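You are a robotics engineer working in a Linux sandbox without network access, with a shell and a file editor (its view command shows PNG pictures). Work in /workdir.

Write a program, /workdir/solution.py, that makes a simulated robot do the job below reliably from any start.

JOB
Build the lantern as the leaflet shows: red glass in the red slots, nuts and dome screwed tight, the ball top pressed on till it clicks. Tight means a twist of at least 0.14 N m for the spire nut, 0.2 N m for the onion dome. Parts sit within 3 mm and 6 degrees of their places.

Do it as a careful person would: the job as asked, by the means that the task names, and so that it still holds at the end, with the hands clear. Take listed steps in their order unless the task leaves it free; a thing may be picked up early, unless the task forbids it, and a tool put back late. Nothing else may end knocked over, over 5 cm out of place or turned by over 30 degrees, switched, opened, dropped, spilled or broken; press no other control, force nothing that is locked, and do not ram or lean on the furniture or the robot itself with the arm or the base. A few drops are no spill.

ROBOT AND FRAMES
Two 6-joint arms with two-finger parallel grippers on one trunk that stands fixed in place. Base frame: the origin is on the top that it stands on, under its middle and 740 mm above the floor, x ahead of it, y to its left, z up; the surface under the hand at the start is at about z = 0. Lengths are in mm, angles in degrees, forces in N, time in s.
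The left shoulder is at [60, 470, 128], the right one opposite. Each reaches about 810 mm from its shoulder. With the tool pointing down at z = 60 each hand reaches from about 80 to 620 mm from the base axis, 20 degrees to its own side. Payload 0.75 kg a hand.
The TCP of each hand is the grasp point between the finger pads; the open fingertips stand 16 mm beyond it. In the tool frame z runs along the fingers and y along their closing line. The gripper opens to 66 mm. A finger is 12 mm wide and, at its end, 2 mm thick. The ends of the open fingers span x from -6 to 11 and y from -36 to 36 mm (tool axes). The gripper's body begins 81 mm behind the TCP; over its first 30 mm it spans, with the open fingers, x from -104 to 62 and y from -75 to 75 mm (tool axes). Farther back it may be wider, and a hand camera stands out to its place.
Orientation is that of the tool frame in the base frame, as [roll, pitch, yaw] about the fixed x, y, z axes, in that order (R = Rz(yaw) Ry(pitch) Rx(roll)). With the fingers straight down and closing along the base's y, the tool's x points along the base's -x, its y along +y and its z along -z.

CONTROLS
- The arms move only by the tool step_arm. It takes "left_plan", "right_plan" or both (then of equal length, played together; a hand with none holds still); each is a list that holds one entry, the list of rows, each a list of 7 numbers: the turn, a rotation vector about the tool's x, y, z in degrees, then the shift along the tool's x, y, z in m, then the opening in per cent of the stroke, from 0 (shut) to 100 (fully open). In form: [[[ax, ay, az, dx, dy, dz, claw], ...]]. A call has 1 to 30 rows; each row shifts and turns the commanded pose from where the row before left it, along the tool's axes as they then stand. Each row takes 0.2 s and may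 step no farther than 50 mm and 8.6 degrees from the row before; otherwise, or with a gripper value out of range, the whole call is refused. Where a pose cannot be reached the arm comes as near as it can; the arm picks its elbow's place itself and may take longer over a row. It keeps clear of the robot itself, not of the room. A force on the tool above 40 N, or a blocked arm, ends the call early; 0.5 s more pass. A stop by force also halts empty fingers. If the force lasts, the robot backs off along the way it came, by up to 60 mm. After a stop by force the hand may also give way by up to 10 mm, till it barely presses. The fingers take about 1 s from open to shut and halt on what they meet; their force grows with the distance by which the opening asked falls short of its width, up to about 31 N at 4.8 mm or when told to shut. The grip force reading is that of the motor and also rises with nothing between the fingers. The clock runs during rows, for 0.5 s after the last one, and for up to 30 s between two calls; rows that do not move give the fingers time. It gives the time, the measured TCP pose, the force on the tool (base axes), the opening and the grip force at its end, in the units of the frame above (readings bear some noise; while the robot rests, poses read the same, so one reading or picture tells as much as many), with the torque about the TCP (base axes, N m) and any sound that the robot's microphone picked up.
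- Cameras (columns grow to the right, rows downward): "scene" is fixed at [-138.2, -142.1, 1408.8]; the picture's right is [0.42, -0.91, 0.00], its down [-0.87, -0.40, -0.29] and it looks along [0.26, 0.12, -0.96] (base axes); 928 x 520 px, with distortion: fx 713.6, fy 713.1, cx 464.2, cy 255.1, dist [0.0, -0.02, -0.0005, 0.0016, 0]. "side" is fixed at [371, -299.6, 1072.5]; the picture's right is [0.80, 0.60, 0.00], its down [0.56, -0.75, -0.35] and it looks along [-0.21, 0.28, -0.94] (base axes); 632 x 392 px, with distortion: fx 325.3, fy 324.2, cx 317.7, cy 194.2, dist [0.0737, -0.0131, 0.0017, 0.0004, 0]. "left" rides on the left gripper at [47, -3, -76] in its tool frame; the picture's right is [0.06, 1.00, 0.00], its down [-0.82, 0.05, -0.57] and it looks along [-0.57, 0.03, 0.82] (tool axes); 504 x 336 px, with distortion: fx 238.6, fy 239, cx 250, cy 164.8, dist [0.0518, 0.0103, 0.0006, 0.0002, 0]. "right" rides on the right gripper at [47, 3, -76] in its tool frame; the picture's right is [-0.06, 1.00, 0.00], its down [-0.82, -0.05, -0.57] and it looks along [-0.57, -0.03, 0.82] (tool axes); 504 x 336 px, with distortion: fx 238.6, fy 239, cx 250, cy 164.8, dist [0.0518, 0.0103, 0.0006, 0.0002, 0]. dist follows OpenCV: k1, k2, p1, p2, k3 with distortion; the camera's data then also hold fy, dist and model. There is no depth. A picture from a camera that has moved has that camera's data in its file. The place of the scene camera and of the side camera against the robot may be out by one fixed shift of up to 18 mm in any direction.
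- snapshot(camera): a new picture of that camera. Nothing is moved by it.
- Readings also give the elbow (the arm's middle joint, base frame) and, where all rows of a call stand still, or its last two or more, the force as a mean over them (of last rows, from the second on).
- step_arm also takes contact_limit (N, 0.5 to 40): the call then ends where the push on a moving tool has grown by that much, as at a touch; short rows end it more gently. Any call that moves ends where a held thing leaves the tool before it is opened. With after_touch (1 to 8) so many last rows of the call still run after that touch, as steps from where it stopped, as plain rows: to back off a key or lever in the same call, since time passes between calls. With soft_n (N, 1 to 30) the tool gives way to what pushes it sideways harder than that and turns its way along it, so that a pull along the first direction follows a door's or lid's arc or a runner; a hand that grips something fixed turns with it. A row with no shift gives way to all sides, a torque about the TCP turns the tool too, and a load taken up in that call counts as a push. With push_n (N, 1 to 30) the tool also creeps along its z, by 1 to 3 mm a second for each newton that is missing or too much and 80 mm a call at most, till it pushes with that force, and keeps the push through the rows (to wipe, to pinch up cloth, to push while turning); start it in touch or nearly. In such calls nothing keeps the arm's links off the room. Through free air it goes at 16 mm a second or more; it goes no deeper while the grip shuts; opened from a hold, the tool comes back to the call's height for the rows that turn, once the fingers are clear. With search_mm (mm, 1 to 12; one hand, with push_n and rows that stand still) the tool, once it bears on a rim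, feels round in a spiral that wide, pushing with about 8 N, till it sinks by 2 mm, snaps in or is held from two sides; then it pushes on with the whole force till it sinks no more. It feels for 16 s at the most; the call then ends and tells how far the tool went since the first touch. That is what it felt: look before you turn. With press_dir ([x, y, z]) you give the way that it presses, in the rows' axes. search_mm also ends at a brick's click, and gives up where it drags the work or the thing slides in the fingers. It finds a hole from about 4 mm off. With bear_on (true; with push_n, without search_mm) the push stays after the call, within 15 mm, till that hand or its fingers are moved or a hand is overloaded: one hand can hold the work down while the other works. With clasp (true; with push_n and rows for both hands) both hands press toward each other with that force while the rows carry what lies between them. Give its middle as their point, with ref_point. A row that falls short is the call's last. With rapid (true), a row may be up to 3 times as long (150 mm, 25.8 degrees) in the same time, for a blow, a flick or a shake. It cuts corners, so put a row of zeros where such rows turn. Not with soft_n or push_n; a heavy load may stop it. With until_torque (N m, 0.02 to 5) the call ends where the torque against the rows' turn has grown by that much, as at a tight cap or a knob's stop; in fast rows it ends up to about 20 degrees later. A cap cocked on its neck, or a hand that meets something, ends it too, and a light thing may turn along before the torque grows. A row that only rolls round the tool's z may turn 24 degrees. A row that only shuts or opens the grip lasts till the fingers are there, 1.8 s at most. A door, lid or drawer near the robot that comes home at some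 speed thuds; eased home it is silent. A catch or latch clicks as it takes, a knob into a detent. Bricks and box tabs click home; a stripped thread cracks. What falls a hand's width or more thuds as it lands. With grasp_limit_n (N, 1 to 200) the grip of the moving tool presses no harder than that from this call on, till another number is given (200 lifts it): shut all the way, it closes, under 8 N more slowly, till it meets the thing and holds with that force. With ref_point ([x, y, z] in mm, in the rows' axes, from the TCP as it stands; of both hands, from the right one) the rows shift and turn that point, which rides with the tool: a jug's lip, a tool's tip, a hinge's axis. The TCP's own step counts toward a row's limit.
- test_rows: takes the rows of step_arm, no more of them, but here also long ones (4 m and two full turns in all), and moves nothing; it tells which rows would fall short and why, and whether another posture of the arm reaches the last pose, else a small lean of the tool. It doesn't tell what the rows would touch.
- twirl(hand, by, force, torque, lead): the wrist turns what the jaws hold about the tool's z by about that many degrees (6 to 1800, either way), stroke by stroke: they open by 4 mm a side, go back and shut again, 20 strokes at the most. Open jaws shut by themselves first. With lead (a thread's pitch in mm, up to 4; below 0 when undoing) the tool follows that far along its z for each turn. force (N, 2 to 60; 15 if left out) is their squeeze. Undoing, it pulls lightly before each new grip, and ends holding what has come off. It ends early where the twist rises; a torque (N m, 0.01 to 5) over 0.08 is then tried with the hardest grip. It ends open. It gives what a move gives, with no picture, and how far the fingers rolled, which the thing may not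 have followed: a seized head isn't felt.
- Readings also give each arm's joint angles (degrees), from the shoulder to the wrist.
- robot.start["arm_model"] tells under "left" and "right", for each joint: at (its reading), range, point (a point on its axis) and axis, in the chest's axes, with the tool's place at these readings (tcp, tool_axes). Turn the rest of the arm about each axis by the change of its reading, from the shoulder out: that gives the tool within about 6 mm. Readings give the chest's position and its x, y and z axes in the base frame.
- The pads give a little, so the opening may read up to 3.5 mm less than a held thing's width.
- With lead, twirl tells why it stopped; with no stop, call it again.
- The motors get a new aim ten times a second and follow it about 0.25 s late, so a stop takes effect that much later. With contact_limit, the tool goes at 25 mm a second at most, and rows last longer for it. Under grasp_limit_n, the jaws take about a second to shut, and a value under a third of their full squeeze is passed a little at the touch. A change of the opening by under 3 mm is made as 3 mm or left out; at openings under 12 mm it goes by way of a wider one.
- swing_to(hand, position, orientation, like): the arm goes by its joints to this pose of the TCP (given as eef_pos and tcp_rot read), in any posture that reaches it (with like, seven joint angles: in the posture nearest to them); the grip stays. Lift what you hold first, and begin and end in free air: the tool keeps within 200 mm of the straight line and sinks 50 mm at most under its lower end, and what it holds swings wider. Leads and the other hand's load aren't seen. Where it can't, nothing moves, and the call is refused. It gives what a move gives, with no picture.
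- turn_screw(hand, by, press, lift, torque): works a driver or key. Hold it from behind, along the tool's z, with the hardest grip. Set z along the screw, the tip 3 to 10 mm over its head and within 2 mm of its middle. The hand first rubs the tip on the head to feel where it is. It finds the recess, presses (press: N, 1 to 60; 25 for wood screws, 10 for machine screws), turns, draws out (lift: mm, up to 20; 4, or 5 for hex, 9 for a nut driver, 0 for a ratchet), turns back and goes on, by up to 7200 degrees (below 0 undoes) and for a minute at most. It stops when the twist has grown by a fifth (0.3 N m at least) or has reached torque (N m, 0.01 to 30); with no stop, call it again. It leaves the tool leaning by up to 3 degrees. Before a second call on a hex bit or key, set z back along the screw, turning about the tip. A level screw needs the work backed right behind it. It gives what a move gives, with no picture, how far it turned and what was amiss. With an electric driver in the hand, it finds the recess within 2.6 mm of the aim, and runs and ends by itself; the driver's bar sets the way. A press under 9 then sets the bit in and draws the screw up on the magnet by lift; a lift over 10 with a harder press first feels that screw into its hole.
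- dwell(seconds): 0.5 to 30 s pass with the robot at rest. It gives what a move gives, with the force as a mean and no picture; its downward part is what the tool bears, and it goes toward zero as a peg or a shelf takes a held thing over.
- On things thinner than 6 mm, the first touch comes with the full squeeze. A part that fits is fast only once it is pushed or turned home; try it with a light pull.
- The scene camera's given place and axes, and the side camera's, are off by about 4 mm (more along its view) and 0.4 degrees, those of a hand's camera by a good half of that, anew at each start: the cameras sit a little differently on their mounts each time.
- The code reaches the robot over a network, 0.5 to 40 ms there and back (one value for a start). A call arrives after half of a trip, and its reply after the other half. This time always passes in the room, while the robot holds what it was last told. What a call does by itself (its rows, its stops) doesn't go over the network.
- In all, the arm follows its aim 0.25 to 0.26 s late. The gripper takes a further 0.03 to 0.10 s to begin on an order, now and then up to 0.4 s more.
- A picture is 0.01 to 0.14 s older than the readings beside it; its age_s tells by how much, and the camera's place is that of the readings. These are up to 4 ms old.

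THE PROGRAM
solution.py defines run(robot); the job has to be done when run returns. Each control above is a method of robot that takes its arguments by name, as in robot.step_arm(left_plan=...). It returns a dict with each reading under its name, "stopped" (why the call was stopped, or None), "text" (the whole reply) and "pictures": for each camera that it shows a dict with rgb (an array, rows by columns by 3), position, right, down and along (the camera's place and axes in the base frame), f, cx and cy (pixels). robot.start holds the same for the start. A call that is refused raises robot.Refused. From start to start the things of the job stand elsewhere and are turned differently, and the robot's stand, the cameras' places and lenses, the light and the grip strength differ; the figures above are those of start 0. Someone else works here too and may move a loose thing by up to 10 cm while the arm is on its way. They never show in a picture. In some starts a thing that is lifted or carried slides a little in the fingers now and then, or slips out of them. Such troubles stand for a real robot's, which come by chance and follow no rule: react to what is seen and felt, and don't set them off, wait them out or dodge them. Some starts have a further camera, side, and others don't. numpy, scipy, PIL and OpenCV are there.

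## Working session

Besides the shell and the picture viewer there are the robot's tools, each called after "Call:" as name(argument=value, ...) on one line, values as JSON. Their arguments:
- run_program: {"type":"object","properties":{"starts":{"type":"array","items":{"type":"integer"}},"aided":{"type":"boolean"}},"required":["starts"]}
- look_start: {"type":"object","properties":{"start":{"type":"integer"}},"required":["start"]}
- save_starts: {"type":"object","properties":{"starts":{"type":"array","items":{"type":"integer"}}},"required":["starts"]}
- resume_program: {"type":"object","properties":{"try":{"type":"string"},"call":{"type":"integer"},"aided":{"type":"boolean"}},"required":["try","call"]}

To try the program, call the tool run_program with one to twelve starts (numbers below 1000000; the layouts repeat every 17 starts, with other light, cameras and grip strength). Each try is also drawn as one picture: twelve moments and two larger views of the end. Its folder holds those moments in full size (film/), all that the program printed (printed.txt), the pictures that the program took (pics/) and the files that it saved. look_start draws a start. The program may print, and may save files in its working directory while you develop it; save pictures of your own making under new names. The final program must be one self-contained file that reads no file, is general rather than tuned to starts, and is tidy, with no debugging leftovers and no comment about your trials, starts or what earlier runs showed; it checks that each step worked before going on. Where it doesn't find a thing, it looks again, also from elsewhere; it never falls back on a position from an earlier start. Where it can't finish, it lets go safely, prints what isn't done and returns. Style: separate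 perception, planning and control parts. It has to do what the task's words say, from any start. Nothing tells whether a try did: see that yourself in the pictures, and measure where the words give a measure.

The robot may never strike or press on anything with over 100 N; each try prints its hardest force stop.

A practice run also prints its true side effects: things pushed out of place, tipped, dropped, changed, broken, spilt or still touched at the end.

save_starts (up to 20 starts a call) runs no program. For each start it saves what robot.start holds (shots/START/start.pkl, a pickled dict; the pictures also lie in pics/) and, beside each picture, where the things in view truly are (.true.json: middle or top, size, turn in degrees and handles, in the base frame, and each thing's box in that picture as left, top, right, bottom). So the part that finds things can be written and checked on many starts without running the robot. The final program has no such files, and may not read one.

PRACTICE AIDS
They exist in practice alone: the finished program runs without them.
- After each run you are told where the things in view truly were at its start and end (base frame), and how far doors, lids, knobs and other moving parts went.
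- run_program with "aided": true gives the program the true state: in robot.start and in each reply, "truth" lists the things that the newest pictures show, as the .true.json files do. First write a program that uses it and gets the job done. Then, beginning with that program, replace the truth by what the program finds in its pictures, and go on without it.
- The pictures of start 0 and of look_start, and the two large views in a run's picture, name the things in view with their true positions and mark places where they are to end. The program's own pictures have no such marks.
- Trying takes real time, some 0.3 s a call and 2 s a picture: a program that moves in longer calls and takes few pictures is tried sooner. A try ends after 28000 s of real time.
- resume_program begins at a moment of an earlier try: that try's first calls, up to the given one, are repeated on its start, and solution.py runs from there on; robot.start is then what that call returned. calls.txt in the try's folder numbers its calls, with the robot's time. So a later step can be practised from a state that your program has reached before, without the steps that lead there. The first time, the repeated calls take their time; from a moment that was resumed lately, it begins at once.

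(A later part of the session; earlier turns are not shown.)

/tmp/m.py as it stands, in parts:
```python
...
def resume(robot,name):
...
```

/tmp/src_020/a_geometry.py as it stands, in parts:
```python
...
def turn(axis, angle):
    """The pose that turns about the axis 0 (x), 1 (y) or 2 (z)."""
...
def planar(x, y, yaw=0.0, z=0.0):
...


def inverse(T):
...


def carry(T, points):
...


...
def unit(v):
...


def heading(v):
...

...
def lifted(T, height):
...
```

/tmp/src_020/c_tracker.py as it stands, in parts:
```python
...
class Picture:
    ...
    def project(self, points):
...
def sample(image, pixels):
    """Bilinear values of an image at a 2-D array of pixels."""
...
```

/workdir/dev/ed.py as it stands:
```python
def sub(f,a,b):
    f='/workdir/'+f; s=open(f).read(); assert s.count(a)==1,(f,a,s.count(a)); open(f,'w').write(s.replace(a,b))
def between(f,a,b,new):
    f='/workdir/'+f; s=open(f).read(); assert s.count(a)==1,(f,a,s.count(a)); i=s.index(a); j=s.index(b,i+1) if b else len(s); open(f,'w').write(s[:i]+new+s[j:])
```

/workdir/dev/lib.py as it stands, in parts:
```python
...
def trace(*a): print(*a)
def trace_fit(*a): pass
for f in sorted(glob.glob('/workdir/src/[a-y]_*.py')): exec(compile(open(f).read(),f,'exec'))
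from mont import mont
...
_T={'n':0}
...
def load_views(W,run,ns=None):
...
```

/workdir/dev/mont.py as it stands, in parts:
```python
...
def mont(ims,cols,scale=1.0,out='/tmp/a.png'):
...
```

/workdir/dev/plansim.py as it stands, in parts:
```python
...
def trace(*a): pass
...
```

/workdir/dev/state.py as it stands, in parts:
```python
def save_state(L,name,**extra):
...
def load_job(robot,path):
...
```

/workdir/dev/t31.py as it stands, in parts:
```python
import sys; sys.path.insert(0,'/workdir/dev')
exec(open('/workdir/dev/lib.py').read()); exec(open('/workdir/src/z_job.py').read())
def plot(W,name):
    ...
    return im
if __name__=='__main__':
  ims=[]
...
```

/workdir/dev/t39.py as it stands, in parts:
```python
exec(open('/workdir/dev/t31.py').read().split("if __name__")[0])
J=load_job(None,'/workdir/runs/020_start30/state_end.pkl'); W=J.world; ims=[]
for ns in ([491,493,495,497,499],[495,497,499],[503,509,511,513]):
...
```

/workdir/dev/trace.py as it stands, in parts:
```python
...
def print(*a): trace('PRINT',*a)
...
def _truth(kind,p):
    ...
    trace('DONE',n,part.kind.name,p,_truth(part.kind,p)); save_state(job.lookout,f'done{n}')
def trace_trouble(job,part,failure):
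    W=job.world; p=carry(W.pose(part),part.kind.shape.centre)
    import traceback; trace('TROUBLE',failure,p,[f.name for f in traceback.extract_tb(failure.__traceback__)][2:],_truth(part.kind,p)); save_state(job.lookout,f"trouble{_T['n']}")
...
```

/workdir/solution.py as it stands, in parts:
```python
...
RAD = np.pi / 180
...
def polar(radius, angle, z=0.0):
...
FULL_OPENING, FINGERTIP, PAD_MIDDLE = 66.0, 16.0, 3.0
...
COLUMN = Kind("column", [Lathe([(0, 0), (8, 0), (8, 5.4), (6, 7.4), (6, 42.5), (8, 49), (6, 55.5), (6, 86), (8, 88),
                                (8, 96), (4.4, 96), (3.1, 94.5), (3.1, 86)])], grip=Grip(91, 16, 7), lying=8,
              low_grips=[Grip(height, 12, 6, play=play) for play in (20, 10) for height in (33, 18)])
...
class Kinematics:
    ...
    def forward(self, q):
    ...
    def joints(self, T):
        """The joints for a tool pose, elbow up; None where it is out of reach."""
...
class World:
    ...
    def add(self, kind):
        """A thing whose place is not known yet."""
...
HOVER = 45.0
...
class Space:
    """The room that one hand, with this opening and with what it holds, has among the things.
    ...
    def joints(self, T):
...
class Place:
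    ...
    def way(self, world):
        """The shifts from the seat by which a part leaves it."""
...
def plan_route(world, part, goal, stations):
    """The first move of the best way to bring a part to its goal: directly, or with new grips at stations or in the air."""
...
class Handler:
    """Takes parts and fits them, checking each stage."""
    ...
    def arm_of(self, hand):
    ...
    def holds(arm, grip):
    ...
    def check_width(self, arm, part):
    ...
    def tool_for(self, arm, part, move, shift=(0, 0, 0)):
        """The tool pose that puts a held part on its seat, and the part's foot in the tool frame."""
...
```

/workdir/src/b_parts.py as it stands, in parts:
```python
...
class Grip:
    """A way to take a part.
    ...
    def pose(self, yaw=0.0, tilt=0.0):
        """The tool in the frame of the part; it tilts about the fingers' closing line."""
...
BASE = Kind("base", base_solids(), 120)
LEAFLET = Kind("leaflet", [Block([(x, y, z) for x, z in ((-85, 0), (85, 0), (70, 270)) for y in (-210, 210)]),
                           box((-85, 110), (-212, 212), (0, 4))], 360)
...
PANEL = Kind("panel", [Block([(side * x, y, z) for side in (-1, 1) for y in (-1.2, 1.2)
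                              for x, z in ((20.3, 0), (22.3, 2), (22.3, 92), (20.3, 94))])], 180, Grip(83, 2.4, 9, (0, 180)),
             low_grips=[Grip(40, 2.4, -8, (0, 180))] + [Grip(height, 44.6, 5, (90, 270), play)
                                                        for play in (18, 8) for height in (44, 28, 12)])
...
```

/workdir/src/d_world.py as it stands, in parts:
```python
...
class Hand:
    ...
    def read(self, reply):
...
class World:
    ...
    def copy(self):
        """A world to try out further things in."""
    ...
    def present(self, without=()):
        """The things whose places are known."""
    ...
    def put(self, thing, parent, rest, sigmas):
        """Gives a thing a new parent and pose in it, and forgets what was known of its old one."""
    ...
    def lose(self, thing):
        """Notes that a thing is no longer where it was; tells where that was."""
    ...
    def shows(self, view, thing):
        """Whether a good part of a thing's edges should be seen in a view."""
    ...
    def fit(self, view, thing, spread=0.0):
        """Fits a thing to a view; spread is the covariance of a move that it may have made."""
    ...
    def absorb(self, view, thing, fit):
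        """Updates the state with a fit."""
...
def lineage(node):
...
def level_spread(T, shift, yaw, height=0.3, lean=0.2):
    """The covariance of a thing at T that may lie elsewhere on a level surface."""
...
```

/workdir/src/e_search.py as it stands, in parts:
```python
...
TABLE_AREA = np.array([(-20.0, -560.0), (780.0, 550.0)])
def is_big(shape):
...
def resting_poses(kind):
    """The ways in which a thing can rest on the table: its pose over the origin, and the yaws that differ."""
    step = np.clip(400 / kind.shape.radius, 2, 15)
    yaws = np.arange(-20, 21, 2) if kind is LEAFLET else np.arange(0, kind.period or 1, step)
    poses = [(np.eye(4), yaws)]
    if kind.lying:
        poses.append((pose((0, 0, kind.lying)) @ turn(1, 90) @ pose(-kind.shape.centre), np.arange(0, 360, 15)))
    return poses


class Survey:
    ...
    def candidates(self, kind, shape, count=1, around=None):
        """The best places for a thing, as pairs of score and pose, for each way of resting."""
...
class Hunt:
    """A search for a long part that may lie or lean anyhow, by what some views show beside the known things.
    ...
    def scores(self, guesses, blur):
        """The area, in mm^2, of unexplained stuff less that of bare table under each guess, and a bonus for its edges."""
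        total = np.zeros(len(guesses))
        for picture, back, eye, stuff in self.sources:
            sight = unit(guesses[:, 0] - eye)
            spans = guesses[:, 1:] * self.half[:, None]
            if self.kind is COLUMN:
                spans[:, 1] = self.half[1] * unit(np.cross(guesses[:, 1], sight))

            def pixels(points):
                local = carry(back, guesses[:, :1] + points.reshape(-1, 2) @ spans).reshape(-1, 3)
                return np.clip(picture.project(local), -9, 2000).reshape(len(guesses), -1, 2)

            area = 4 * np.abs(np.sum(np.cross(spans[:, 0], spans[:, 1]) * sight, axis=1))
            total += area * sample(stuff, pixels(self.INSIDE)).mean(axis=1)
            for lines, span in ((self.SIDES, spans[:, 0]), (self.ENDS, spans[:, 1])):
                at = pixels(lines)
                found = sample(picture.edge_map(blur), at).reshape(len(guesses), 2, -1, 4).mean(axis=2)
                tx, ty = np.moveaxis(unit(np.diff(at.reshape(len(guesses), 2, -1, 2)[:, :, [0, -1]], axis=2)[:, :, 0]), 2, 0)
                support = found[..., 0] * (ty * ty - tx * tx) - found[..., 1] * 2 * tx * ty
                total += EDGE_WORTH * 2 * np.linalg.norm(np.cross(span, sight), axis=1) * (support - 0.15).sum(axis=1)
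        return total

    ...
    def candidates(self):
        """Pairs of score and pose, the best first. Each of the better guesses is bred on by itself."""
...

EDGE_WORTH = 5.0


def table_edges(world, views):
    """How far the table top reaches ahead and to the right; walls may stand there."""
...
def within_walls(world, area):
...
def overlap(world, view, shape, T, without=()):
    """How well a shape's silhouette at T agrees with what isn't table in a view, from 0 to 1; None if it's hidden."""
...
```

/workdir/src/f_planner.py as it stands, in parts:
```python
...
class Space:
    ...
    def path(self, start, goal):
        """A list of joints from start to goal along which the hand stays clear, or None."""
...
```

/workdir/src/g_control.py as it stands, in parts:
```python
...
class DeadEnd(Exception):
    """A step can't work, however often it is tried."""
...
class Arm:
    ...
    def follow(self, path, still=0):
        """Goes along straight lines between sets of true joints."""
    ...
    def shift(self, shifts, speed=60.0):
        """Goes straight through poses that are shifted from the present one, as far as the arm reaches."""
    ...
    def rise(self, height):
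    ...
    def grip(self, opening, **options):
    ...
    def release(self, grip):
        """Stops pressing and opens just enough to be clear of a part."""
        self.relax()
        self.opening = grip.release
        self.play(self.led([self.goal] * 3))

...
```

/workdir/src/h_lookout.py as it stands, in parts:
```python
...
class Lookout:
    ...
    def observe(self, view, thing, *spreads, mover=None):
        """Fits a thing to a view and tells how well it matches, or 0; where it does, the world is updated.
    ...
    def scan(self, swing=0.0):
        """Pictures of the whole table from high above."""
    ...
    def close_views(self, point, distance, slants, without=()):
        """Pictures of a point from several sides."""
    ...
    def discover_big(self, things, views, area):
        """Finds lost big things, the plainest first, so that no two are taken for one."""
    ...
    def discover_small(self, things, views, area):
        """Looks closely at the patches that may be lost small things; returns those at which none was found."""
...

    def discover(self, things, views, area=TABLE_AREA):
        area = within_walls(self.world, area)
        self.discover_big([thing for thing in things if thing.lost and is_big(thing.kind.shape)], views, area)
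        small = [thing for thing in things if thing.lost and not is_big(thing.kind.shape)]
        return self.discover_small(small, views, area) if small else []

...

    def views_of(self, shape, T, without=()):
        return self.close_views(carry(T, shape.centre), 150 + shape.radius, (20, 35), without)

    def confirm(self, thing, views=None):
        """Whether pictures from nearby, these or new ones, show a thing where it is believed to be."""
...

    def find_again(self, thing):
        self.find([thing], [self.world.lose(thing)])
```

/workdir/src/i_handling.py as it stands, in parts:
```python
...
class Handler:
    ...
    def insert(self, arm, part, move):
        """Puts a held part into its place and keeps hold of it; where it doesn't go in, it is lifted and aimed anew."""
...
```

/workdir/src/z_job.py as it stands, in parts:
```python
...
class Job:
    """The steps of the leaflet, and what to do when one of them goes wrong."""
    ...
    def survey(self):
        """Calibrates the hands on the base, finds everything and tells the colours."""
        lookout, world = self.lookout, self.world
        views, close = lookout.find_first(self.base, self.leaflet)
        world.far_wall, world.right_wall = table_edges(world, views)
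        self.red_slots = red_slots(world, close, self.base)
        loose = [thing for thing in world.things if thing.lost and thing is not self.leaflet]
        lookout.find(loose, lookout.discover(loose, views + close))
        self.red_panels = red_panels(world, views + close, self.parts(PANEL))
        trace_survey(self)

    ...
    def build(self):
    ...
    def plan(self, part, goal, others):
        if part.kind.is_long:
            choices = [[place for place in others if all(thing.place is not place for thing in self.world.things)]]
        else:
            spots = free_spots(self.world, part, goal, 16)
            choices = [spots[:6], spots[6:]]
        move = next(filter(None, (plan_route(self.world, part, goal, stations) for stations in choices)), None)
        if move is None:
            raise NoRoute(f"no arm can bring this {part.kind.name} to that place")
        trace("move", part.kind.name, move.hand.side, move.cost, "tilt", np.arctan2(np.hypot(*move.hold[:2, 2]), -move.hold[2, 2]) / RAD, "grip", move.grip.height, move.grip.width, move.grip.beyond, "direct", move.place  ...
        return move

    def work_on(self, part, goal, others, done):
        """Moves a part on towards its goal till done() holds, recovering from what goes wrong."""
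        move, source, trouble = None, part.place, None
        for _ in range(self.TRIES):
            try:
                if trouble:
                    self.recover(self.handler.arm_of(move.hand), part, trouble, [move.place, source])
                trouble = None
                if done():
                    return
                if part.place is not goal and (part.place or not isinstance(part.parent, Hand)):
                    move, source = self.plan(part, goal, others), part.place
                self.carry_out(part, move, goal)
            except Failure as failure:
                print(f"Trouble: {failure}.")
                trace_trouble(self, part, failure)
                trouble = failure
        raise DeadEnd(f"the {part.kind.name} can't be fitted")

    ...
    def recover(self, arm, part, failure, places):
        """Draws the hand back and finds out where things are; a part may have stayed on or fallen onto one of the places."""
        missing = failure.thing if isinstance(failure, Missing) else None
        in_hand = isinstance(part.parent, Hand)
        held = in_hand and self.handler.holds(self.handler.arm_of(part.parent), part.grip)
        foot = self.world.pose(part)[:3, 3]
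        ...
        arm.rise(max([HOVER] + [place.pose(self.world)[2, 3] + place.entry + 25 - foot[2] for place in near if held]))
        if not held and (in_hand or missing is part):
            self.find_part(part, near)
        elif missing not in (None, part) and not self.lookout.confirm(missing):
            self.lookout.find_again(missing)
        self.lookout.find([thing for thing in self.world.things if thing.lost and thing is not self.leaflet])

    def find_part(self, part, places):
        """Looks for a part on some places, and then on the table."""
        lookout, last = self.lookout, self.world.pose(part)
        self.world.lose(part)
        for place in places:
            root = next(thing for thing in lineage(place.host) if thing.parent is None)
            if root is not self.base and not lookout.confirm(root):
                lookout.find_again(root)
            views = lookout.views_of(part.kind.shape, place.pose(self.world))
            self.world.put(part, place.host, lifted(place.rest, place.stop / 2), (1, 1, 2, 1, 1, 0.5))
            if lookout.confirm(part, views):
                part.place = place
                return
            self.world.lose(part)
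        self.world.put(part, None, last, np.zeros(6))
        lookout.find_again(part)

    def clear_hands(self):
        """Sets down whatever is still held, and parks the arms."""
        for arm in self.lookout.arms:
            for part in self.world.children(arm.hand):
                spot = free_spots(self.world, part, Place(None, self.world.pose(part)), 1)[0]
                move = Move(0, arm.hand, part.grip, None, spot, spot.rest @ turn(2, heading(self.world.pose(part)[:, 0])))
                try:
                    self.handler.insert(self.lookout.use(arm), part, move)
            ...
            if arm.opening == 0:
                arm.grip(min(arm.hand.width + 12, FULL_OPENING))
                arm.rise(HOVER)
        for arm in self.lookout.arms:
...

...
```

View /tmp/a.png

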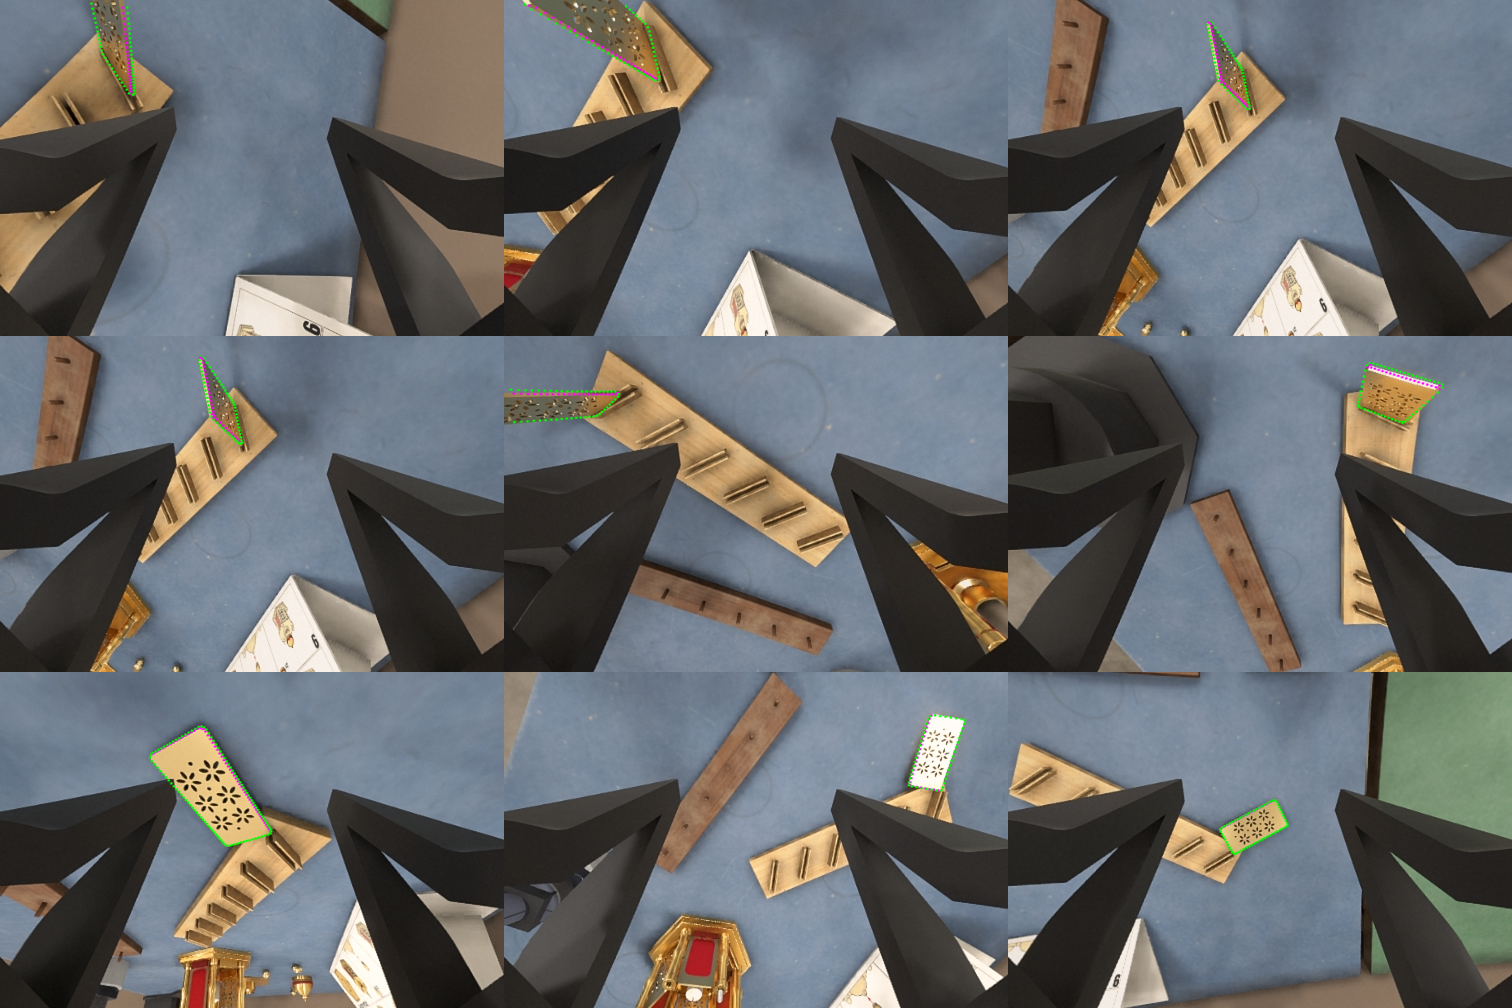

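```bash
cd /workdir; cat > dev/t40.py <<'EOF'
exec(open('/workdir/dev/t31.py').read().split("if __name__")[0])
J=load_job(None,'/workdir/runs/020_start30/state_end.pkl'); W=J.world; ims=[]
V=load_views(W,'020_start30',[503,509,511,513])
c=np.array([343,357.]); s,T=Hunt(W,list(V.values()),PANEL,within_walls(W,(c-200,c+200))).candidates()[0]
p=[t for t in W.things if t.lost and t.kind is PANEL][0]; W.put(p,None,T,(2,2,2,2,2,3))
for v in V.values():
    f=W.fit(v,p)
    if not f: continue
    print(f.match,f.count); W.absorb(v,p,f)
    xs,zs=np.meshgrid(np.arange(-30,30,.2),np.arange(102,-8,-.2)); P=np.c_[xs.ravel(),0*xs.ravel()+1.2*np.sign(inverse(f.T)[1,3]),zs.ravel()]
    ims.append(sample(v.picture.rgb,v.picture.project(carry(f.T,P)).reshape(*xs.shape,2))[...,::-1].copy())
mont(ims,4,1.0)
EOF
export OMP_NUM_THREADS=1 OPENBLAS_NUM_THREADS=1; time python3 dev/t40.py
```

```text
0.7524276212964847 148
0.7259110755110072 51
0.9090905983682324 68
0.8372104469254193 65
real	0m2.714s
user	0m2.555s
sys	0m0.172s
```

View /tmp/a.png

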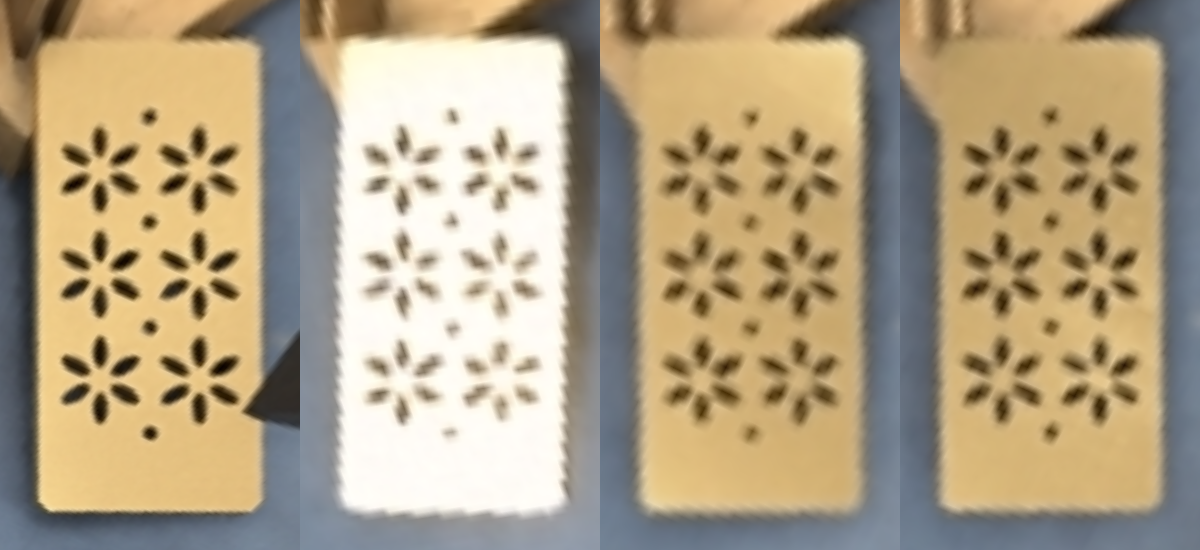

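```bash
cd /workdir; cat > /tmp/e9.py <<'EOF'
import sys; sys.path.insert(0,'/workdir/dev')
from ed import *
sub('src/e_search.py','''EDGE_WORTH = 5.0


''','''def right_way_up(kind, T, foot):
    """A long part's pose with its top at the higher end, or at the one away from where its foot was."""
    middle = carry(T, kind.shape.centre)
    return T if T[:3, 2] @ (unit((middle - foot) * (1, 1, 0)) + (0, 0, 2)) > 0 else end_over_end(kind, T)


def end_over_end(kind, T):
    return T @ pose(2 * kind.shape.centre) @ turn(0, 180)


def laid_flat(kind, T):
    """The pose of a long part that lies flat on the table, if T is near to one; else None."""
    spans = itertools.product((-22, 22) if kind is PANEL else (0,), (0,), (0, kind.shape.high[2]))
    if carry(T, list(spans))[:, 2].max() > kind.lying + 5:
        return None
    x, y, _ = carry(T, kind.shape.centre)
    return planar(x, y, heading(T[:, 2])) @ resting_poses(kind)[1][0]


''')
sub('src/e_search.py','total += EDGE_WORTH * 2 *','total += 10 *')
sub('src/e_search.py','''        poses.append((pose((0, 0, kind.lying)) @ turn(1, 90) @ pose(-kind.shape.centre), np.arange(0, 360, 15)))''','''        lying = pose((0, 0, kind.lying)) @ turn(1, 90) @ turn(2, 90 * (kind is PANEL)) @ pose(-kind.shape.centre)
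        poses.append((lying, np.arange(0, 360, 15)))''')
sub('src/b_parts.py','''180, Grip(83, 2.4, 9, (0, 180)),
''','''180, Grip(83, 2.4, 9, (0, 180)), 1.2,
''')
between('src/h_lookout.py','    def discover(self','    def views_of','''    def discover_long(self, thing, views, area):
        """Looks closely at what may be a lost long part, however it lies or leans."""
        world, kind, foot = self.world, thing.kind, thing.rest[:3, 3]
        for score, T in Hunt(world, views, kind, area).candidates()[:2]:
            trace("hunt", kind.name, score, carry(T, kind.shape.centre), T[:3, 2])
            if score < 0.04 * np.prod(np.sort(kind.shape.high - kind.shape.low)[1:]):
                continue
            middle = carry(T, kind.shape.centre)
            close = self.close_views(middle, 190, (5, 35, 35))
            for score, T in Hunt(world, close, kind, (middle[:2] - 70, middle[:2] + 70)).candidates()[:1] if close else ():
                world.put(thing, None, right_way_up(kind, T, foot), (1.5, 1.5, 1.5, 2, 2, 3 * (kind is PANEL)))
                match = np.mean([self.observe(view, thing) for view in close])
                shares = [overlap(world, view, kind.shape, world.pose(thing), [thing]) for view in close]
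                trace_hunt(world, thing, score, match, shares)
                if match > 0.42 and min((share for share in shares if share is not None), default=1) > 0.5:
                    flat = laid_flat(kind, world.pose(thing))
                    if flat is not None:
                        world.put(thing, None, flat, level_spread(flat, 1, 1))
                    return
                world.lose(thing)
                thing.rest = pose(foot)

    def lost(self):
        return [thing for thing in self.world.things if thing.lost and thing.kind is not LEAFLET]

    def review(self, views):
        """Fits the big things on the table to new views; one that isn't where they should show it is lost."""
        for thing in self.world.present():
            if thing.parent is None and is_big(thing.kind.shape) and thing.kind is not LEAFLET:
                moves = [level_spread(self.world.pose(thing), shift, yaw, 0, 0) for shift, yaw in ((0.3, 0.2), (5, 3))]
                shown = itertools.islice((view for view in views if self.world.shows(view, thing)), 4)
                matches = [self.observe(view, thing, *moves) for view in shown]
                if len(matches) > 1 and not any(matches) and thing.kind is not BASE:
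                    self.world.lose(thing)

    def discover(self, views, area=TABLE_AREA):
        """Finds what it can of the lost things in some views; returns spots that are worth another look."""
        area = within_walls(self.world, area)
        self.review(views)
        self.discover_big([thing for thing in self.lost() if is_big(thing.kind.shape)], views, area)
        for thing in self.lost():
            if thing.kind.is_long:
                self.discover_long(thing, views, area)
        small = [thing for thing in self.lost() if not is_big(thing.kind.shape) and not thing.kind.is_long]
        return self.discover_small(small, views, area) if small else []

    def find(self, places=()):
        """Finds all lost things: round the places where they were last seen, else anywhere on the table."""
        last_seen, others = list(places), []
        for swing in (8, -8, 0):
            for point in (last_seen + others)[:3]:
                if self.lost():
                    self.discover(self.close_views(point * (1, 1, 0), 300, (10, 25, 25)), (point[:2] - 300, point[:2] + 300))
            if not self.lost():
                return
            others = self.discover(self.scan(swing))
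        if self.lost():
            raise DeadEnd("can't find: " + ", ".join(thing.kind.name for thing in self.lost()))

''')
between('src/h_lookout.py','\n    def find_again',None,'')
sub('src/z_job.py','''        loose = [thing for thing in world.things if thing.lost and thing is not self.leaflet]
        lookout.find(loose, lookout.discover(loose, views + close))
''','''        lookout.find(lookout.discover(views + close))
''')
between('src/z_job.py','        if not held and (in_hand or missing is part):','    def clear_hands','''        if not held and (in_hand or missing is part):
            self.find_part(part, near)
        elif missing not in (None, part):
            self.find_if_moved(missing)
        self.lookout.find()

    def find_if_moved(self, thing, without=()):
        if not self.lookout.confirm(thing):
            self.lookout.find([self.world.lose(thing)])

    def find_part(self, part, places):
        """Looks for a part on some places, and then on the table."""
        lookout, last = self.lookout, self.world.pose(part)
        self.world.lose(part)
        for place in places:
            root = next(thing for thing in lineage(place.host) if thing.parent is None)
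            if root is not self.base and not lookout.confirm(root):
                self.world.lose(root)
                lookout.find([last[:3, 3]], [root])
            views = lookout.views_of(part.kind.shape, place.pose(self.world))
            self.world.put(part, place.host, lifted(place.rest, place.stop / 2), (1, 1, 2, 1, 1, 0.5))
            if lookout.confirm(part, views):
                part.place = place
                return
            self.world.lose(part)
        part.rest = last
        lookout.find([carry(last, part.kind.shape.centre)])

''')
EOF
python3 /tmp/e9.py; sed -n '/def recover/,/def clear_hands/p' src/z_job.py
```

```text
    def recover(self, arm, part, failure, places):
        """Draws the hand back and finds out where things are; a part may have stayed on or fallen onto one of the places."""
        missing = failure.thing if isinstance(failure, Missing) else None
        in_hand = isinstance(part.parent, Hand)
        held = in_hand and self.handler.holds(self.handler.arm_of(part.parent), part.grip)
        foot = self.world.pose(part)[:3, 3]
        near = [place for place in places if place and place.host and np.linalg.norm((place.pose(self.world)[:3, 3] - foot)[:2]) < 25]
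        if arm.opening < part.kind.grip.release and not (held and part.parent is arm.hand):
            arm.release(part.kind.grip if arm.hand.width < part.kind.grip.release else part.grip)
        arm.rise(max([HOVER] + [place.pose(self.world)[2, 3] + place.entry + 25 - foot[2] for place in near if held]))
        if not held and (in_hand or missing is part):
            self.find_part(part, near)
        elif missing not in (None, part):
            self.find_if_moved(missing)
        self.lookout.find()

    def find_if_moved(self, thing, without=()):
        if not self.lookout.confirm(thing):
            self.lookout.find([self.world.lose(thing)])

    def find_part(self, part, places):
        """Looks for a part on some places, and then on the table."""
        lookout, last = self.lookout, self.world.pose(part)
        self.world.lose(part)
        for place in places:
            root = next(thing for thing in lineage(place.host) if thing.parent is None)
            if root is not self.base and not lookout.confirm(root):
                self.world.lose(root)
                lookout.find([last[:3, 3]], [root])
            views = lookout.views_of(part.kind.shape, place.pose(self.world))
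            self.world.put(part, place.host, lifted(place.rest, place.stop / 2), (1, 1, 2, 1, 1, 0.5))
            if lookout.confirm(part, views):
                part.place = place
                return
            self.world.lose(part)
        part.rest = last
        lookout.find([carry(last, part.kind.shape.centre)])

    def clear_hands(self):
```

```bash
cd /workdir; cat > /tmp/e10.py <<'EOF'
import sys; sys.path.insert(0,'/workdir/dev')
from ed import *
between('src/z_job.py','    def recover(self','    def clear_hands','''    def recover(self, part, move, source, failure):
        """Draws the hand back and finds out where things are; a part may have stayed on or fallen onto one of its places."""
        arm, foot = self.handler.arm_of(move.hand), self.world.pose(part)[:3, 3]
        missing = failure.thing if isinstance(failure, Missing) else None
        in_hand = isinstance(part.parent, Hand)
        held = in_hand and self.handler.holds(self.handler.arm_of(part.parent), part.grip)
        near = [place for place in (move.place, source)
                if place and place.host and np.hypot(*(place.pose(self.world)[:2, 3] - foot[:2])) < 25]
        if arm.opening == 0 and not (held and part.parent is arm.hand):
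            arm.release(move.grip)
        arm.rise(max([HOVER] + [place.pose(self.world)[2, 3] + place.entry + 25 - foot[2] for place in near if held]))
        if not held and (in_hand or missing is part):
            self.find_part(part, near)
        elif missing not in (None, part) and not self.lookout.confirm(missing):
            self.lookout.find([self.world.lose(missing)])
        self.lookout.find()

    def find_part(self, part, places):
        """Looks for a part on some places, whose rack may have been moved, and then on the table."""
        world, lookout, last = self.world, self.lookout, self.world.pose(part)
        for place in places:
            world.lose(part)
            root = next(thing for thing in lineage(place.host) if thing.parent is None)
            moved = root is not self.base and not lookout.confirm(root)
            views = None if moved else lookout.views_of(part.kind.shape, place.pose(world))
            world.put(part, place.host, lifted(place.rest, place.stop / 2), (1, 1, 2, 1, 1, 0.5))
            if moved:
                lookout.find([world.lose(root)])
            if lookout.confirm(part, views):
                part.place = place
                return
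        world.put(part, None, last, np.zeros(6))
        lookout.find([world.lose(part)])

''')
sub('src/z_job.py','self.recover(self.handler.arm_of(move.hand), part, trouble, [move.place, source])','self.recover(part, move, source, trouble)')
sub('src/g_control.py','''        self.opening = grip.release
''','''        self.opening = min(max(grip.release, 0 if self.opening else self.hand.width + 8), FULL_OPENING)
''')
sub('src/z_job.py','''                arm.grip(min(arm.hand.width + 12, FULL_OPENING))
''','''                arm.release(PANEL.grip)
''')
sub('src/z_job.py','''        if move is None:
            raise NoRoute''','''        if move is None and part.kind.is_long and part.parent is None:
            self.world.put(part, None, end_over_end(part.kind, self.world.pose(part)), (1, 1, 1, 1, 1, 1))
            move = plan_route(self.world, part, goal, choices[0])
            if move is None:
                self.world.put(part, None, end_over_end(part.kind, self.world.pose(part)), (1, 1, 1, 1, 1, 1))
        if move is None:
            raise NoRoute''')
sub('dev/trace.py','def trace_trouble','''def trace_hunt(W,thing,score,match,shares):
    T=W.pose(thing); p=carry(T,thing.kind.shape.centre)
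    trace('HUNTED',thing.kind.name,score,'match',match,'shares',[s and round(float(s),2) for s in shares],p,'tilt',np.arccos(T[2,2])/RAD,'head',heading(T[:,2]),_truth(thing.kind,p))
def trace_trouble''')
sub('dev/lib.py','def trace_fit(*a): pass','def trace_fit(*a): pass\ndef trace_hunt(W,t,*a): print("hunted",*a)')
EOF
python3 /tmp/e10.py; cat > dev/drop.py <<'EOF'

# ---- development: deliberate drops ----
_DROP={'kinds':(COLUMN,PANEL),'p':1.0,'transit':0.35,'done':set(),'rng':None}
_insert=Handler.insert
def _insert2(self,arm,part,move):
    D=_DROP
    if D['rng'] is None: D['rng']=np.random.default_rng(int(abs(self.world.pose(self.world.things[0])[:2,3].sum())*7)+globals().get('_SEED',0))
    rng=D['rng']
    if part.kind in D['kinds'] and part not in D['done'] and (move.place.host is not None):
        D['done'].add(part)
        if rng.random()<D['p']:
            W=self.world
            if rng.random()<D['transit']:
                sp=Space(W,arm.hand,arm.hand.width); g=sp.joints(self.tool_for(arm,part,move,move.place.way(W)[-1])[0])
                path=g is not None and sp.path(arm.kinematics.joints(arm.tool),g)
                if path:
                    qs=[a+(b-a)*s for a,b in zip(path,path[1:]) for s in np.linspace(0,1,12)[1:]]
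                    far=[k for k,q in enumerate(qs) if np.linalg.norm((arm.kinematics.forward(q)-W.pose(W.things[0]))[:2,3])>140]
                    if far:
                        k=far[rng.integers(len(far))]; arm.follow([path[0]]+[path[i] for i in range(1,k//11+1)]+[qs[k]])
                how='transit'
            else:
                d=polar(rng.uniform(2,9),rng.uniform(0,360),-rng.uniform(2,10)); arm.shift([d]); how='lift'
            arm.grip(arm.hand.width+14); arm.rise(30); arm.grip(0); trace('DROPPED',part.kind.name,how,W.pose(part)[:3,3])
            self.check_width(arm,part)
    return _insert(self,arm,part,move)
Handler.insert=_insert2
_work=Job.work_on
def _work2(self,part,goal,others,done):
    try: _work(self,part,goal,others,done)
    except NoRoute: save_state(self.lookout,f"noroute{_T['n']}"); raise
Job.work_on=_work2
EOF
cat > dev/mkresume.py <<'EOF'
"""python3 dev/mkresume.py RUN STATE [python statements for the hook]: builds solution.py to go on from a checkpoint."""
import sys,pickle,subprocess
run,st=sys.argv[1:3]; path=f'/workdir/runs/{run}/state_{st}.pkl'
open('/tmp/resume.py','w').write(f'''
{sys.argv[3] if len(sys.argv)>3 else ""}
def _run(robot):
    job=load_job(robot,{path!r}); _T['n']=0
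    try:
        {sys.argv[4] if len(sys.argv)>4 else "job.build()"}
    except (Failure,DeadEnd) as e: print('Stopped:',e)
    job.clear_hands()
''')
subprocess.run(['python3','dev/build.py','src/z_job.py','dev/state.py','dev/trace.py','dev/drop.py','/tmp/resume.py']); print('call',pickle.load(open(path,'rb'))['n'])
EOF
python3 dev/mkresume.py 020_start23 done2 "" "[job.fit_all(*s) for s in job.steps()[2:4]]"; python3 dev/names.py; sed -n '/def _run/,$p' solution.py | tail -8; head -3 runs/017_start5/calls.txt
```

```text
call 144
unused ['finger_solids']
unused methods []
def _run(robot):
    job=load_job(robot,'/workdir/runs/020_start23/state_done2.pkl'); _T['n']=0
    try:
        [job.fit_all(*s) for s in job.steps()[2:4]]
    except (Failure,DeadEnd) as e: print('Stopped:',e)
    job.clear_hands()
1 0.8 s swing_to
2 1.5 s swing_to
3 5.0 s step_arm
```

Call:
resume_program(try="020_start23", call=144, aided=true)

```text
start 23: the program ran to its end; ended at 547 s after 186 calls; force stops 0; side effects: none; picture: runs/021_start23/film.png
truly, at the start (base frame, mm): lantern base middle [287.0, -30.0, 63.0], turned -90.0 degrees; candle socket middle [472.0, -152.0, 14.0], turned -131.0 degrees; short candle middle [433.0, -59.0, 29.0], turned -93.0 degrees; lantern column middle [225.0, 409.0, 60.0], turned -97.0 degrees; pierced brass panel middle [331.0, 350.0, 59.0], turned -7.0 degrees; lantern column middle [219.0, 360.0, 60.0], turned -97.0 degrees; red glass panel middle [391.0, 212.0, 59.0], turned -7.0 degrees; lantern column middle [213.0, 310.0, 60.0], turned -97.0 degrees; pierced brass panel middle [351.0, 304.0, 59.0], turned -7.0 degrees; lantern column middle [207.0, 260.0, 60.0], turned -97.0 degrees; red glass panel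 middle [411.0, 167.0, 59.0], turned -7.0 degrees; lantern column middle [201.0, 211.0, 60.0], turned -97.0 degrees; pierced brass panel middle [371.0, 258.0, 59.0], turned -7.0 degrees; lantern column middle [194.0, 161.0, 60.0], turned -97.0 degrees; red glass panel middle [431.0, 121.0, 59.0], turned -7.0 degrees; lantern roof middle [234.0, -356.0, 14.0], turned 118.0 degrees
truly, at the end (base frame, mm): lantern base middle [287.0, -30.0, 63.0], turned -90.0 degrees; candle socket middle [287.0, -30.0, 30.0], turned -115.0 degrees; short candle middle [287.0, -29.0, 57.0], turned -76.0 degrees; lantern column middle [225.0, 409.0, 60.0], turned -97.0 degrees; pierced brass panel middle [331.0, 350.0, 59.0], turned -7.0 degrees; lantern column middle [219.0, 360.0, 60.0], turned -97.0 degrees; red glass panel middle [391.0, 212.0, 59.0], turned -7.0 degrees; lantern column middle [213.0, 310.0, 60.0], turned -97.0 degrees; pierced brass panel middle [351.0, 304.0, 59.0], turned -7.0 degrees; lantern column middle [207.0, 260.0, 60.0], turned -97.0 degrees; red glass panel middle [411.0, 167.0, 59.0], turned -7.0 degrees; lantern column middle [201.0, 211.0, 60.0], turned -97.0 degrees; pierced brass panel middle [371.0, 258.0, 59.0], turned -7.0 degrees; lantern column middle [173.0, 115.0, 14.0], turned -15.0 degrees; red glass panel middle [431.0, 121.0, 59.0], turned -7.0 degrees; lantern roof middle [234.0, -356.0, 14.0], turned 118.0 degrees
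troubles 1 | [185 543s] PRINT Stopped: can't find: column | [186 547s] real 272.31 cpu 51.32 MB 242
```

```bash
cd /workdir; grep -vE "settle|\] fit" runs/021_start23/trace.txt | cut -c1-250 | head -40; grep "\] fit" runs/021_start23/trace.txt | sed -n 5,30p | cut -c1-150
```

```text
[0 0s] move column right 2.54 tilt 28.00 grip 91 16 7 direct True [290.7  -86.82  16.51]
[8 260s] gripped column 12.80 27.00 [-2.5, -6.6, 1.7]
[9 261s] lifted 12.80 [196.03 169.12  53.77]
[13 266s] DROPPED column transit [197.53 171.52 105.66]
[13 266s] PRINT Trouble: the column is not in the right hand.
[13 266s] TROUBLE the column is not in the right hand [197.5  168.01 153.53] ['_insert2', 'check_width'] TRUE lantern column [201.0, 211.0, 60.0] yaw -97.0 tilt 0 z [12.0, 108.0]
[13 266s] CHECKPOINT trouble13 call 13
[29 293s] hunt column 401.52 [246.71  44.57  23.32] [ 0.87  0.49 -0.06]
[35 305s] HUNTED column 285.42 match 0.29 shares [None, None, None] [248.68  27.1   11.79] tilt 85.92 head 25.68 TRUE lantern column [173.0, 115.0, 14.0] yaw -15.0 tilt 98 z [-3.0, 32.0]
[35 305s] hunt column 381.69 [180.24 178.94  10.53] [-0.11 -0.99 -0.06]
[41 314s] HUNTED column 785.06 match 0.00 shares [0.64, 0.58, 0.69] [183.85 133.74  17.84] tilt 102.38 head -115.99 TRUE lantern column [173.0, 115.0, 14.0] yaw -15.0 tilt 98 z [-3.0, 32.0]
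[74 355s] hunt column 502.82 [175.47 119.46  18.8 ] [0.47 0.87 0.14]
[81 377s] HUNTED column 1395.41 match 0.38 shares [0.61, 0.6, 0.61] [175.77 118.44  13.51] tilt 98.47 head -118.51 TRUE lantern column [173.0, 115.0, 14.0] yaw -15.0 tilt 98 z [-3.0, 32.0]
[87 388s] hunt column 1133.78 [175.4  119.13  18.17] [-0.47 -0.88 -0.1 ]
[93 400s] HUNTED column 1345.50 match 0.26 shares [0.53, 0.64, 0.66] [174.39 118.84  16.24] tilt 95.45 head -120.48 TRUE lantern column [173.0, 115.0, 14.0] yaw -15.0 tilt 98 z [-3.0, 32.0]
[126 440s] hunt column 245.48 [175.29 118.21  19.9 ] [0.46 0.88 0.13]
[133 461s] HUNTED column 1394.22 match 0.32 shares [0.61, 0.62, 0.61] [174.33 118.54  14.47] tilt 96.88 head -120.54 TRUE lantern column [173.0, 115.0, 14.0] yaw -15.0 tilt 98 z [-3.0, 32.0]
[139 470s] hunt column 1315.70 [175.13 118.38  17.88] [-0.46 -0.87 -0.15]
[145 481s] HUNTED column 1414.44 match 0.42 shares [0.54, 0.67, 0.66] [174.73 119.21  16.07] tilt 101.05 head -120.57 TRUE lantern column [173.0, 115.0, 14.0] yaw -15.0 tilt 98 z [-3.0, 32.0]
[178 521s] hunt column 384.39 [174.39 117.59  16.55] [-0.46 -0.89 -0.06]
[185 543s] HUNTED column 1400.12 match 0.35 shares [0.61, 0.61, 0.62] [175.4  117.53  13.12] tilt 98.42 head -118.75 TRUE lantern column [173.0, 115.0, 14.0] yaw -15.0 tilt 98 z [-3.0, 32.0]
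[185 543s] PRINT Stopped: can't find: column
[186 547s] CHECKPOINT end call 186
[186 547s] real 272.31 cpu 51.32 MB 242
[19 278s] fit 17 column rack match 0.59 n 133 cost 13.83 d [-5.91  1.27  0.6   0.01  0.34  0.01]
[19 278s] fit 19 column rack match 0.70 n 194 cost 1.26 d [-0.91 -0.55 -0.04 -0.19 -0.18 -0.02]
[23 283s] fit 21 column match 0.13 n 102 cost 3.26 d [ 0.49 -2.25 -1.66  0.54  0.68  0.04]
[23 283s] fit 23 column match 0.12 n 121 cost 9.93 d [-4.57  2.44  1.67 -0.08  0.06 -0.05]
[29 293s] fit 25 base match 0.72 n 747 cost 0.25 d [-0.18  0.33  0.25  0.01  0.04 -0.03]
[29 293s] fit 27 base match 0.66 n 618 cost 0.79 d [-0.23  0.01 -0.03  0.08 -0.01  0.09]
[29 293s] fit 25 roof match 0.68 n 170 cost 0.83 d [-0.41  0.61  0.3  -0.01  0.04 -0.03]
[35 305s] fit 31 column match 0.28 n 53 cost 3.29 d [-0.68 -1.02  2.71  0.31  1.06  0.03]
[35 305s] fit 33 column match 0.32 n 73 cost 6.95 d [ 1.46 -0.81  0.15 -1.17 -3.17  0.02]
[35 305s] fit 35 column match 0.28 n 52 cost 4.58 d [-0.36  0.35 -0.19  0.45  0.78 -0.  ]
[41 314s] fit 37 column match 0.21 n 74 cost 0.19 d [-0.38  0.15  0.18  0.67 -0.06  0.  ]
[41 314s] fit 39 column match 0.22 n 71 cost 8.37 d [-1.92 -1.81  3.09 -2.36 -1.64  0.  ]
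[41 314s] fit 41 column match 0.18 n 93 cost 1.93 d [ 1.11 -0.89  1.43  0.21 -1.45  0.03]
[74 355s] fit 43 base match 0.73 n 567 cost 0.31 d [-0.24 -0.3   0.46 -0.04  0.04 -0.02]
[74 355s] fit 45 base match 0.71 n 691 cost 0.23 d [ 0.13  0.01  0.22 -0.02  0.02  0.  ]
[74 355s] fit 47 base match 0.75 n 559 cost 0.36 d [ 0.04  0.01  0.29 -0.03  0.01 -0.01]
[74 355s] fit 55 base match 0.65 n 518 cost 1.29 d [-0.35 -0.42 -0.04  0.03  0.01  0.15]
[74 355s] fit 45 column rack match 0.44 n 83 cost 2.28 d [-0.67  0.73  0.16 -0.06  0.01 -0.2 ]
[74 355s] fit 47 column rack match 0.55 n 167 cost 2.01 d [-0.2   0.13  0.1  -0.14  0.07 -0.31]
[74 355s] fit 49 column rack match 0.60 n 136 cost 2.34 d [-0.28 -0.18 -0.31 -0.05  0.    0.32]
[74 355s] fit 57 column rack match 0.56 n 138 cost 2.50 d [ 0.59  0.19  0.12  0.01  0.1  -0.24]
[74 355s] fit 45 panel rack match 0.85 n 141 cost 4.90 d [-1.35  0.15  0.07 -0.09  0.03 -0.03]
[74 355s] fit 47 panel rack match 0.84 n 117 cost 3.28 d [-0.7  -0.38 -0.28 -0.05 -0.03  0.01]
[74 355s] fit 49 panel rack match 0.64 n 159 cost 1.62 d [-0.43  0.43  0.1  -0.01 -0.03  0.12]
[74 355s] fit 51 panel rack match 0.63 n 200 cost 1.63 d [-0.44  0.22  0.2  -0.01 -0.03 -0.12]
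[74 355s] fit 43 roof match 0.73 n 172 cost 0.11 d [-0.03  0.15  0.02 -0.    0.01  0.05]
```

```bash
cd /workdir/runs/021_start23; python3 ../../dev/mont.py 3 0.52 f0031_column.jpg f0033_column.jpg f0037_column.jpg f0039_column.jpg f0041_column.jpg f0077_column.jpg f0079_column.jpg f0081_column.jpg f0145_column.jpg
```

```text
(no output)
```

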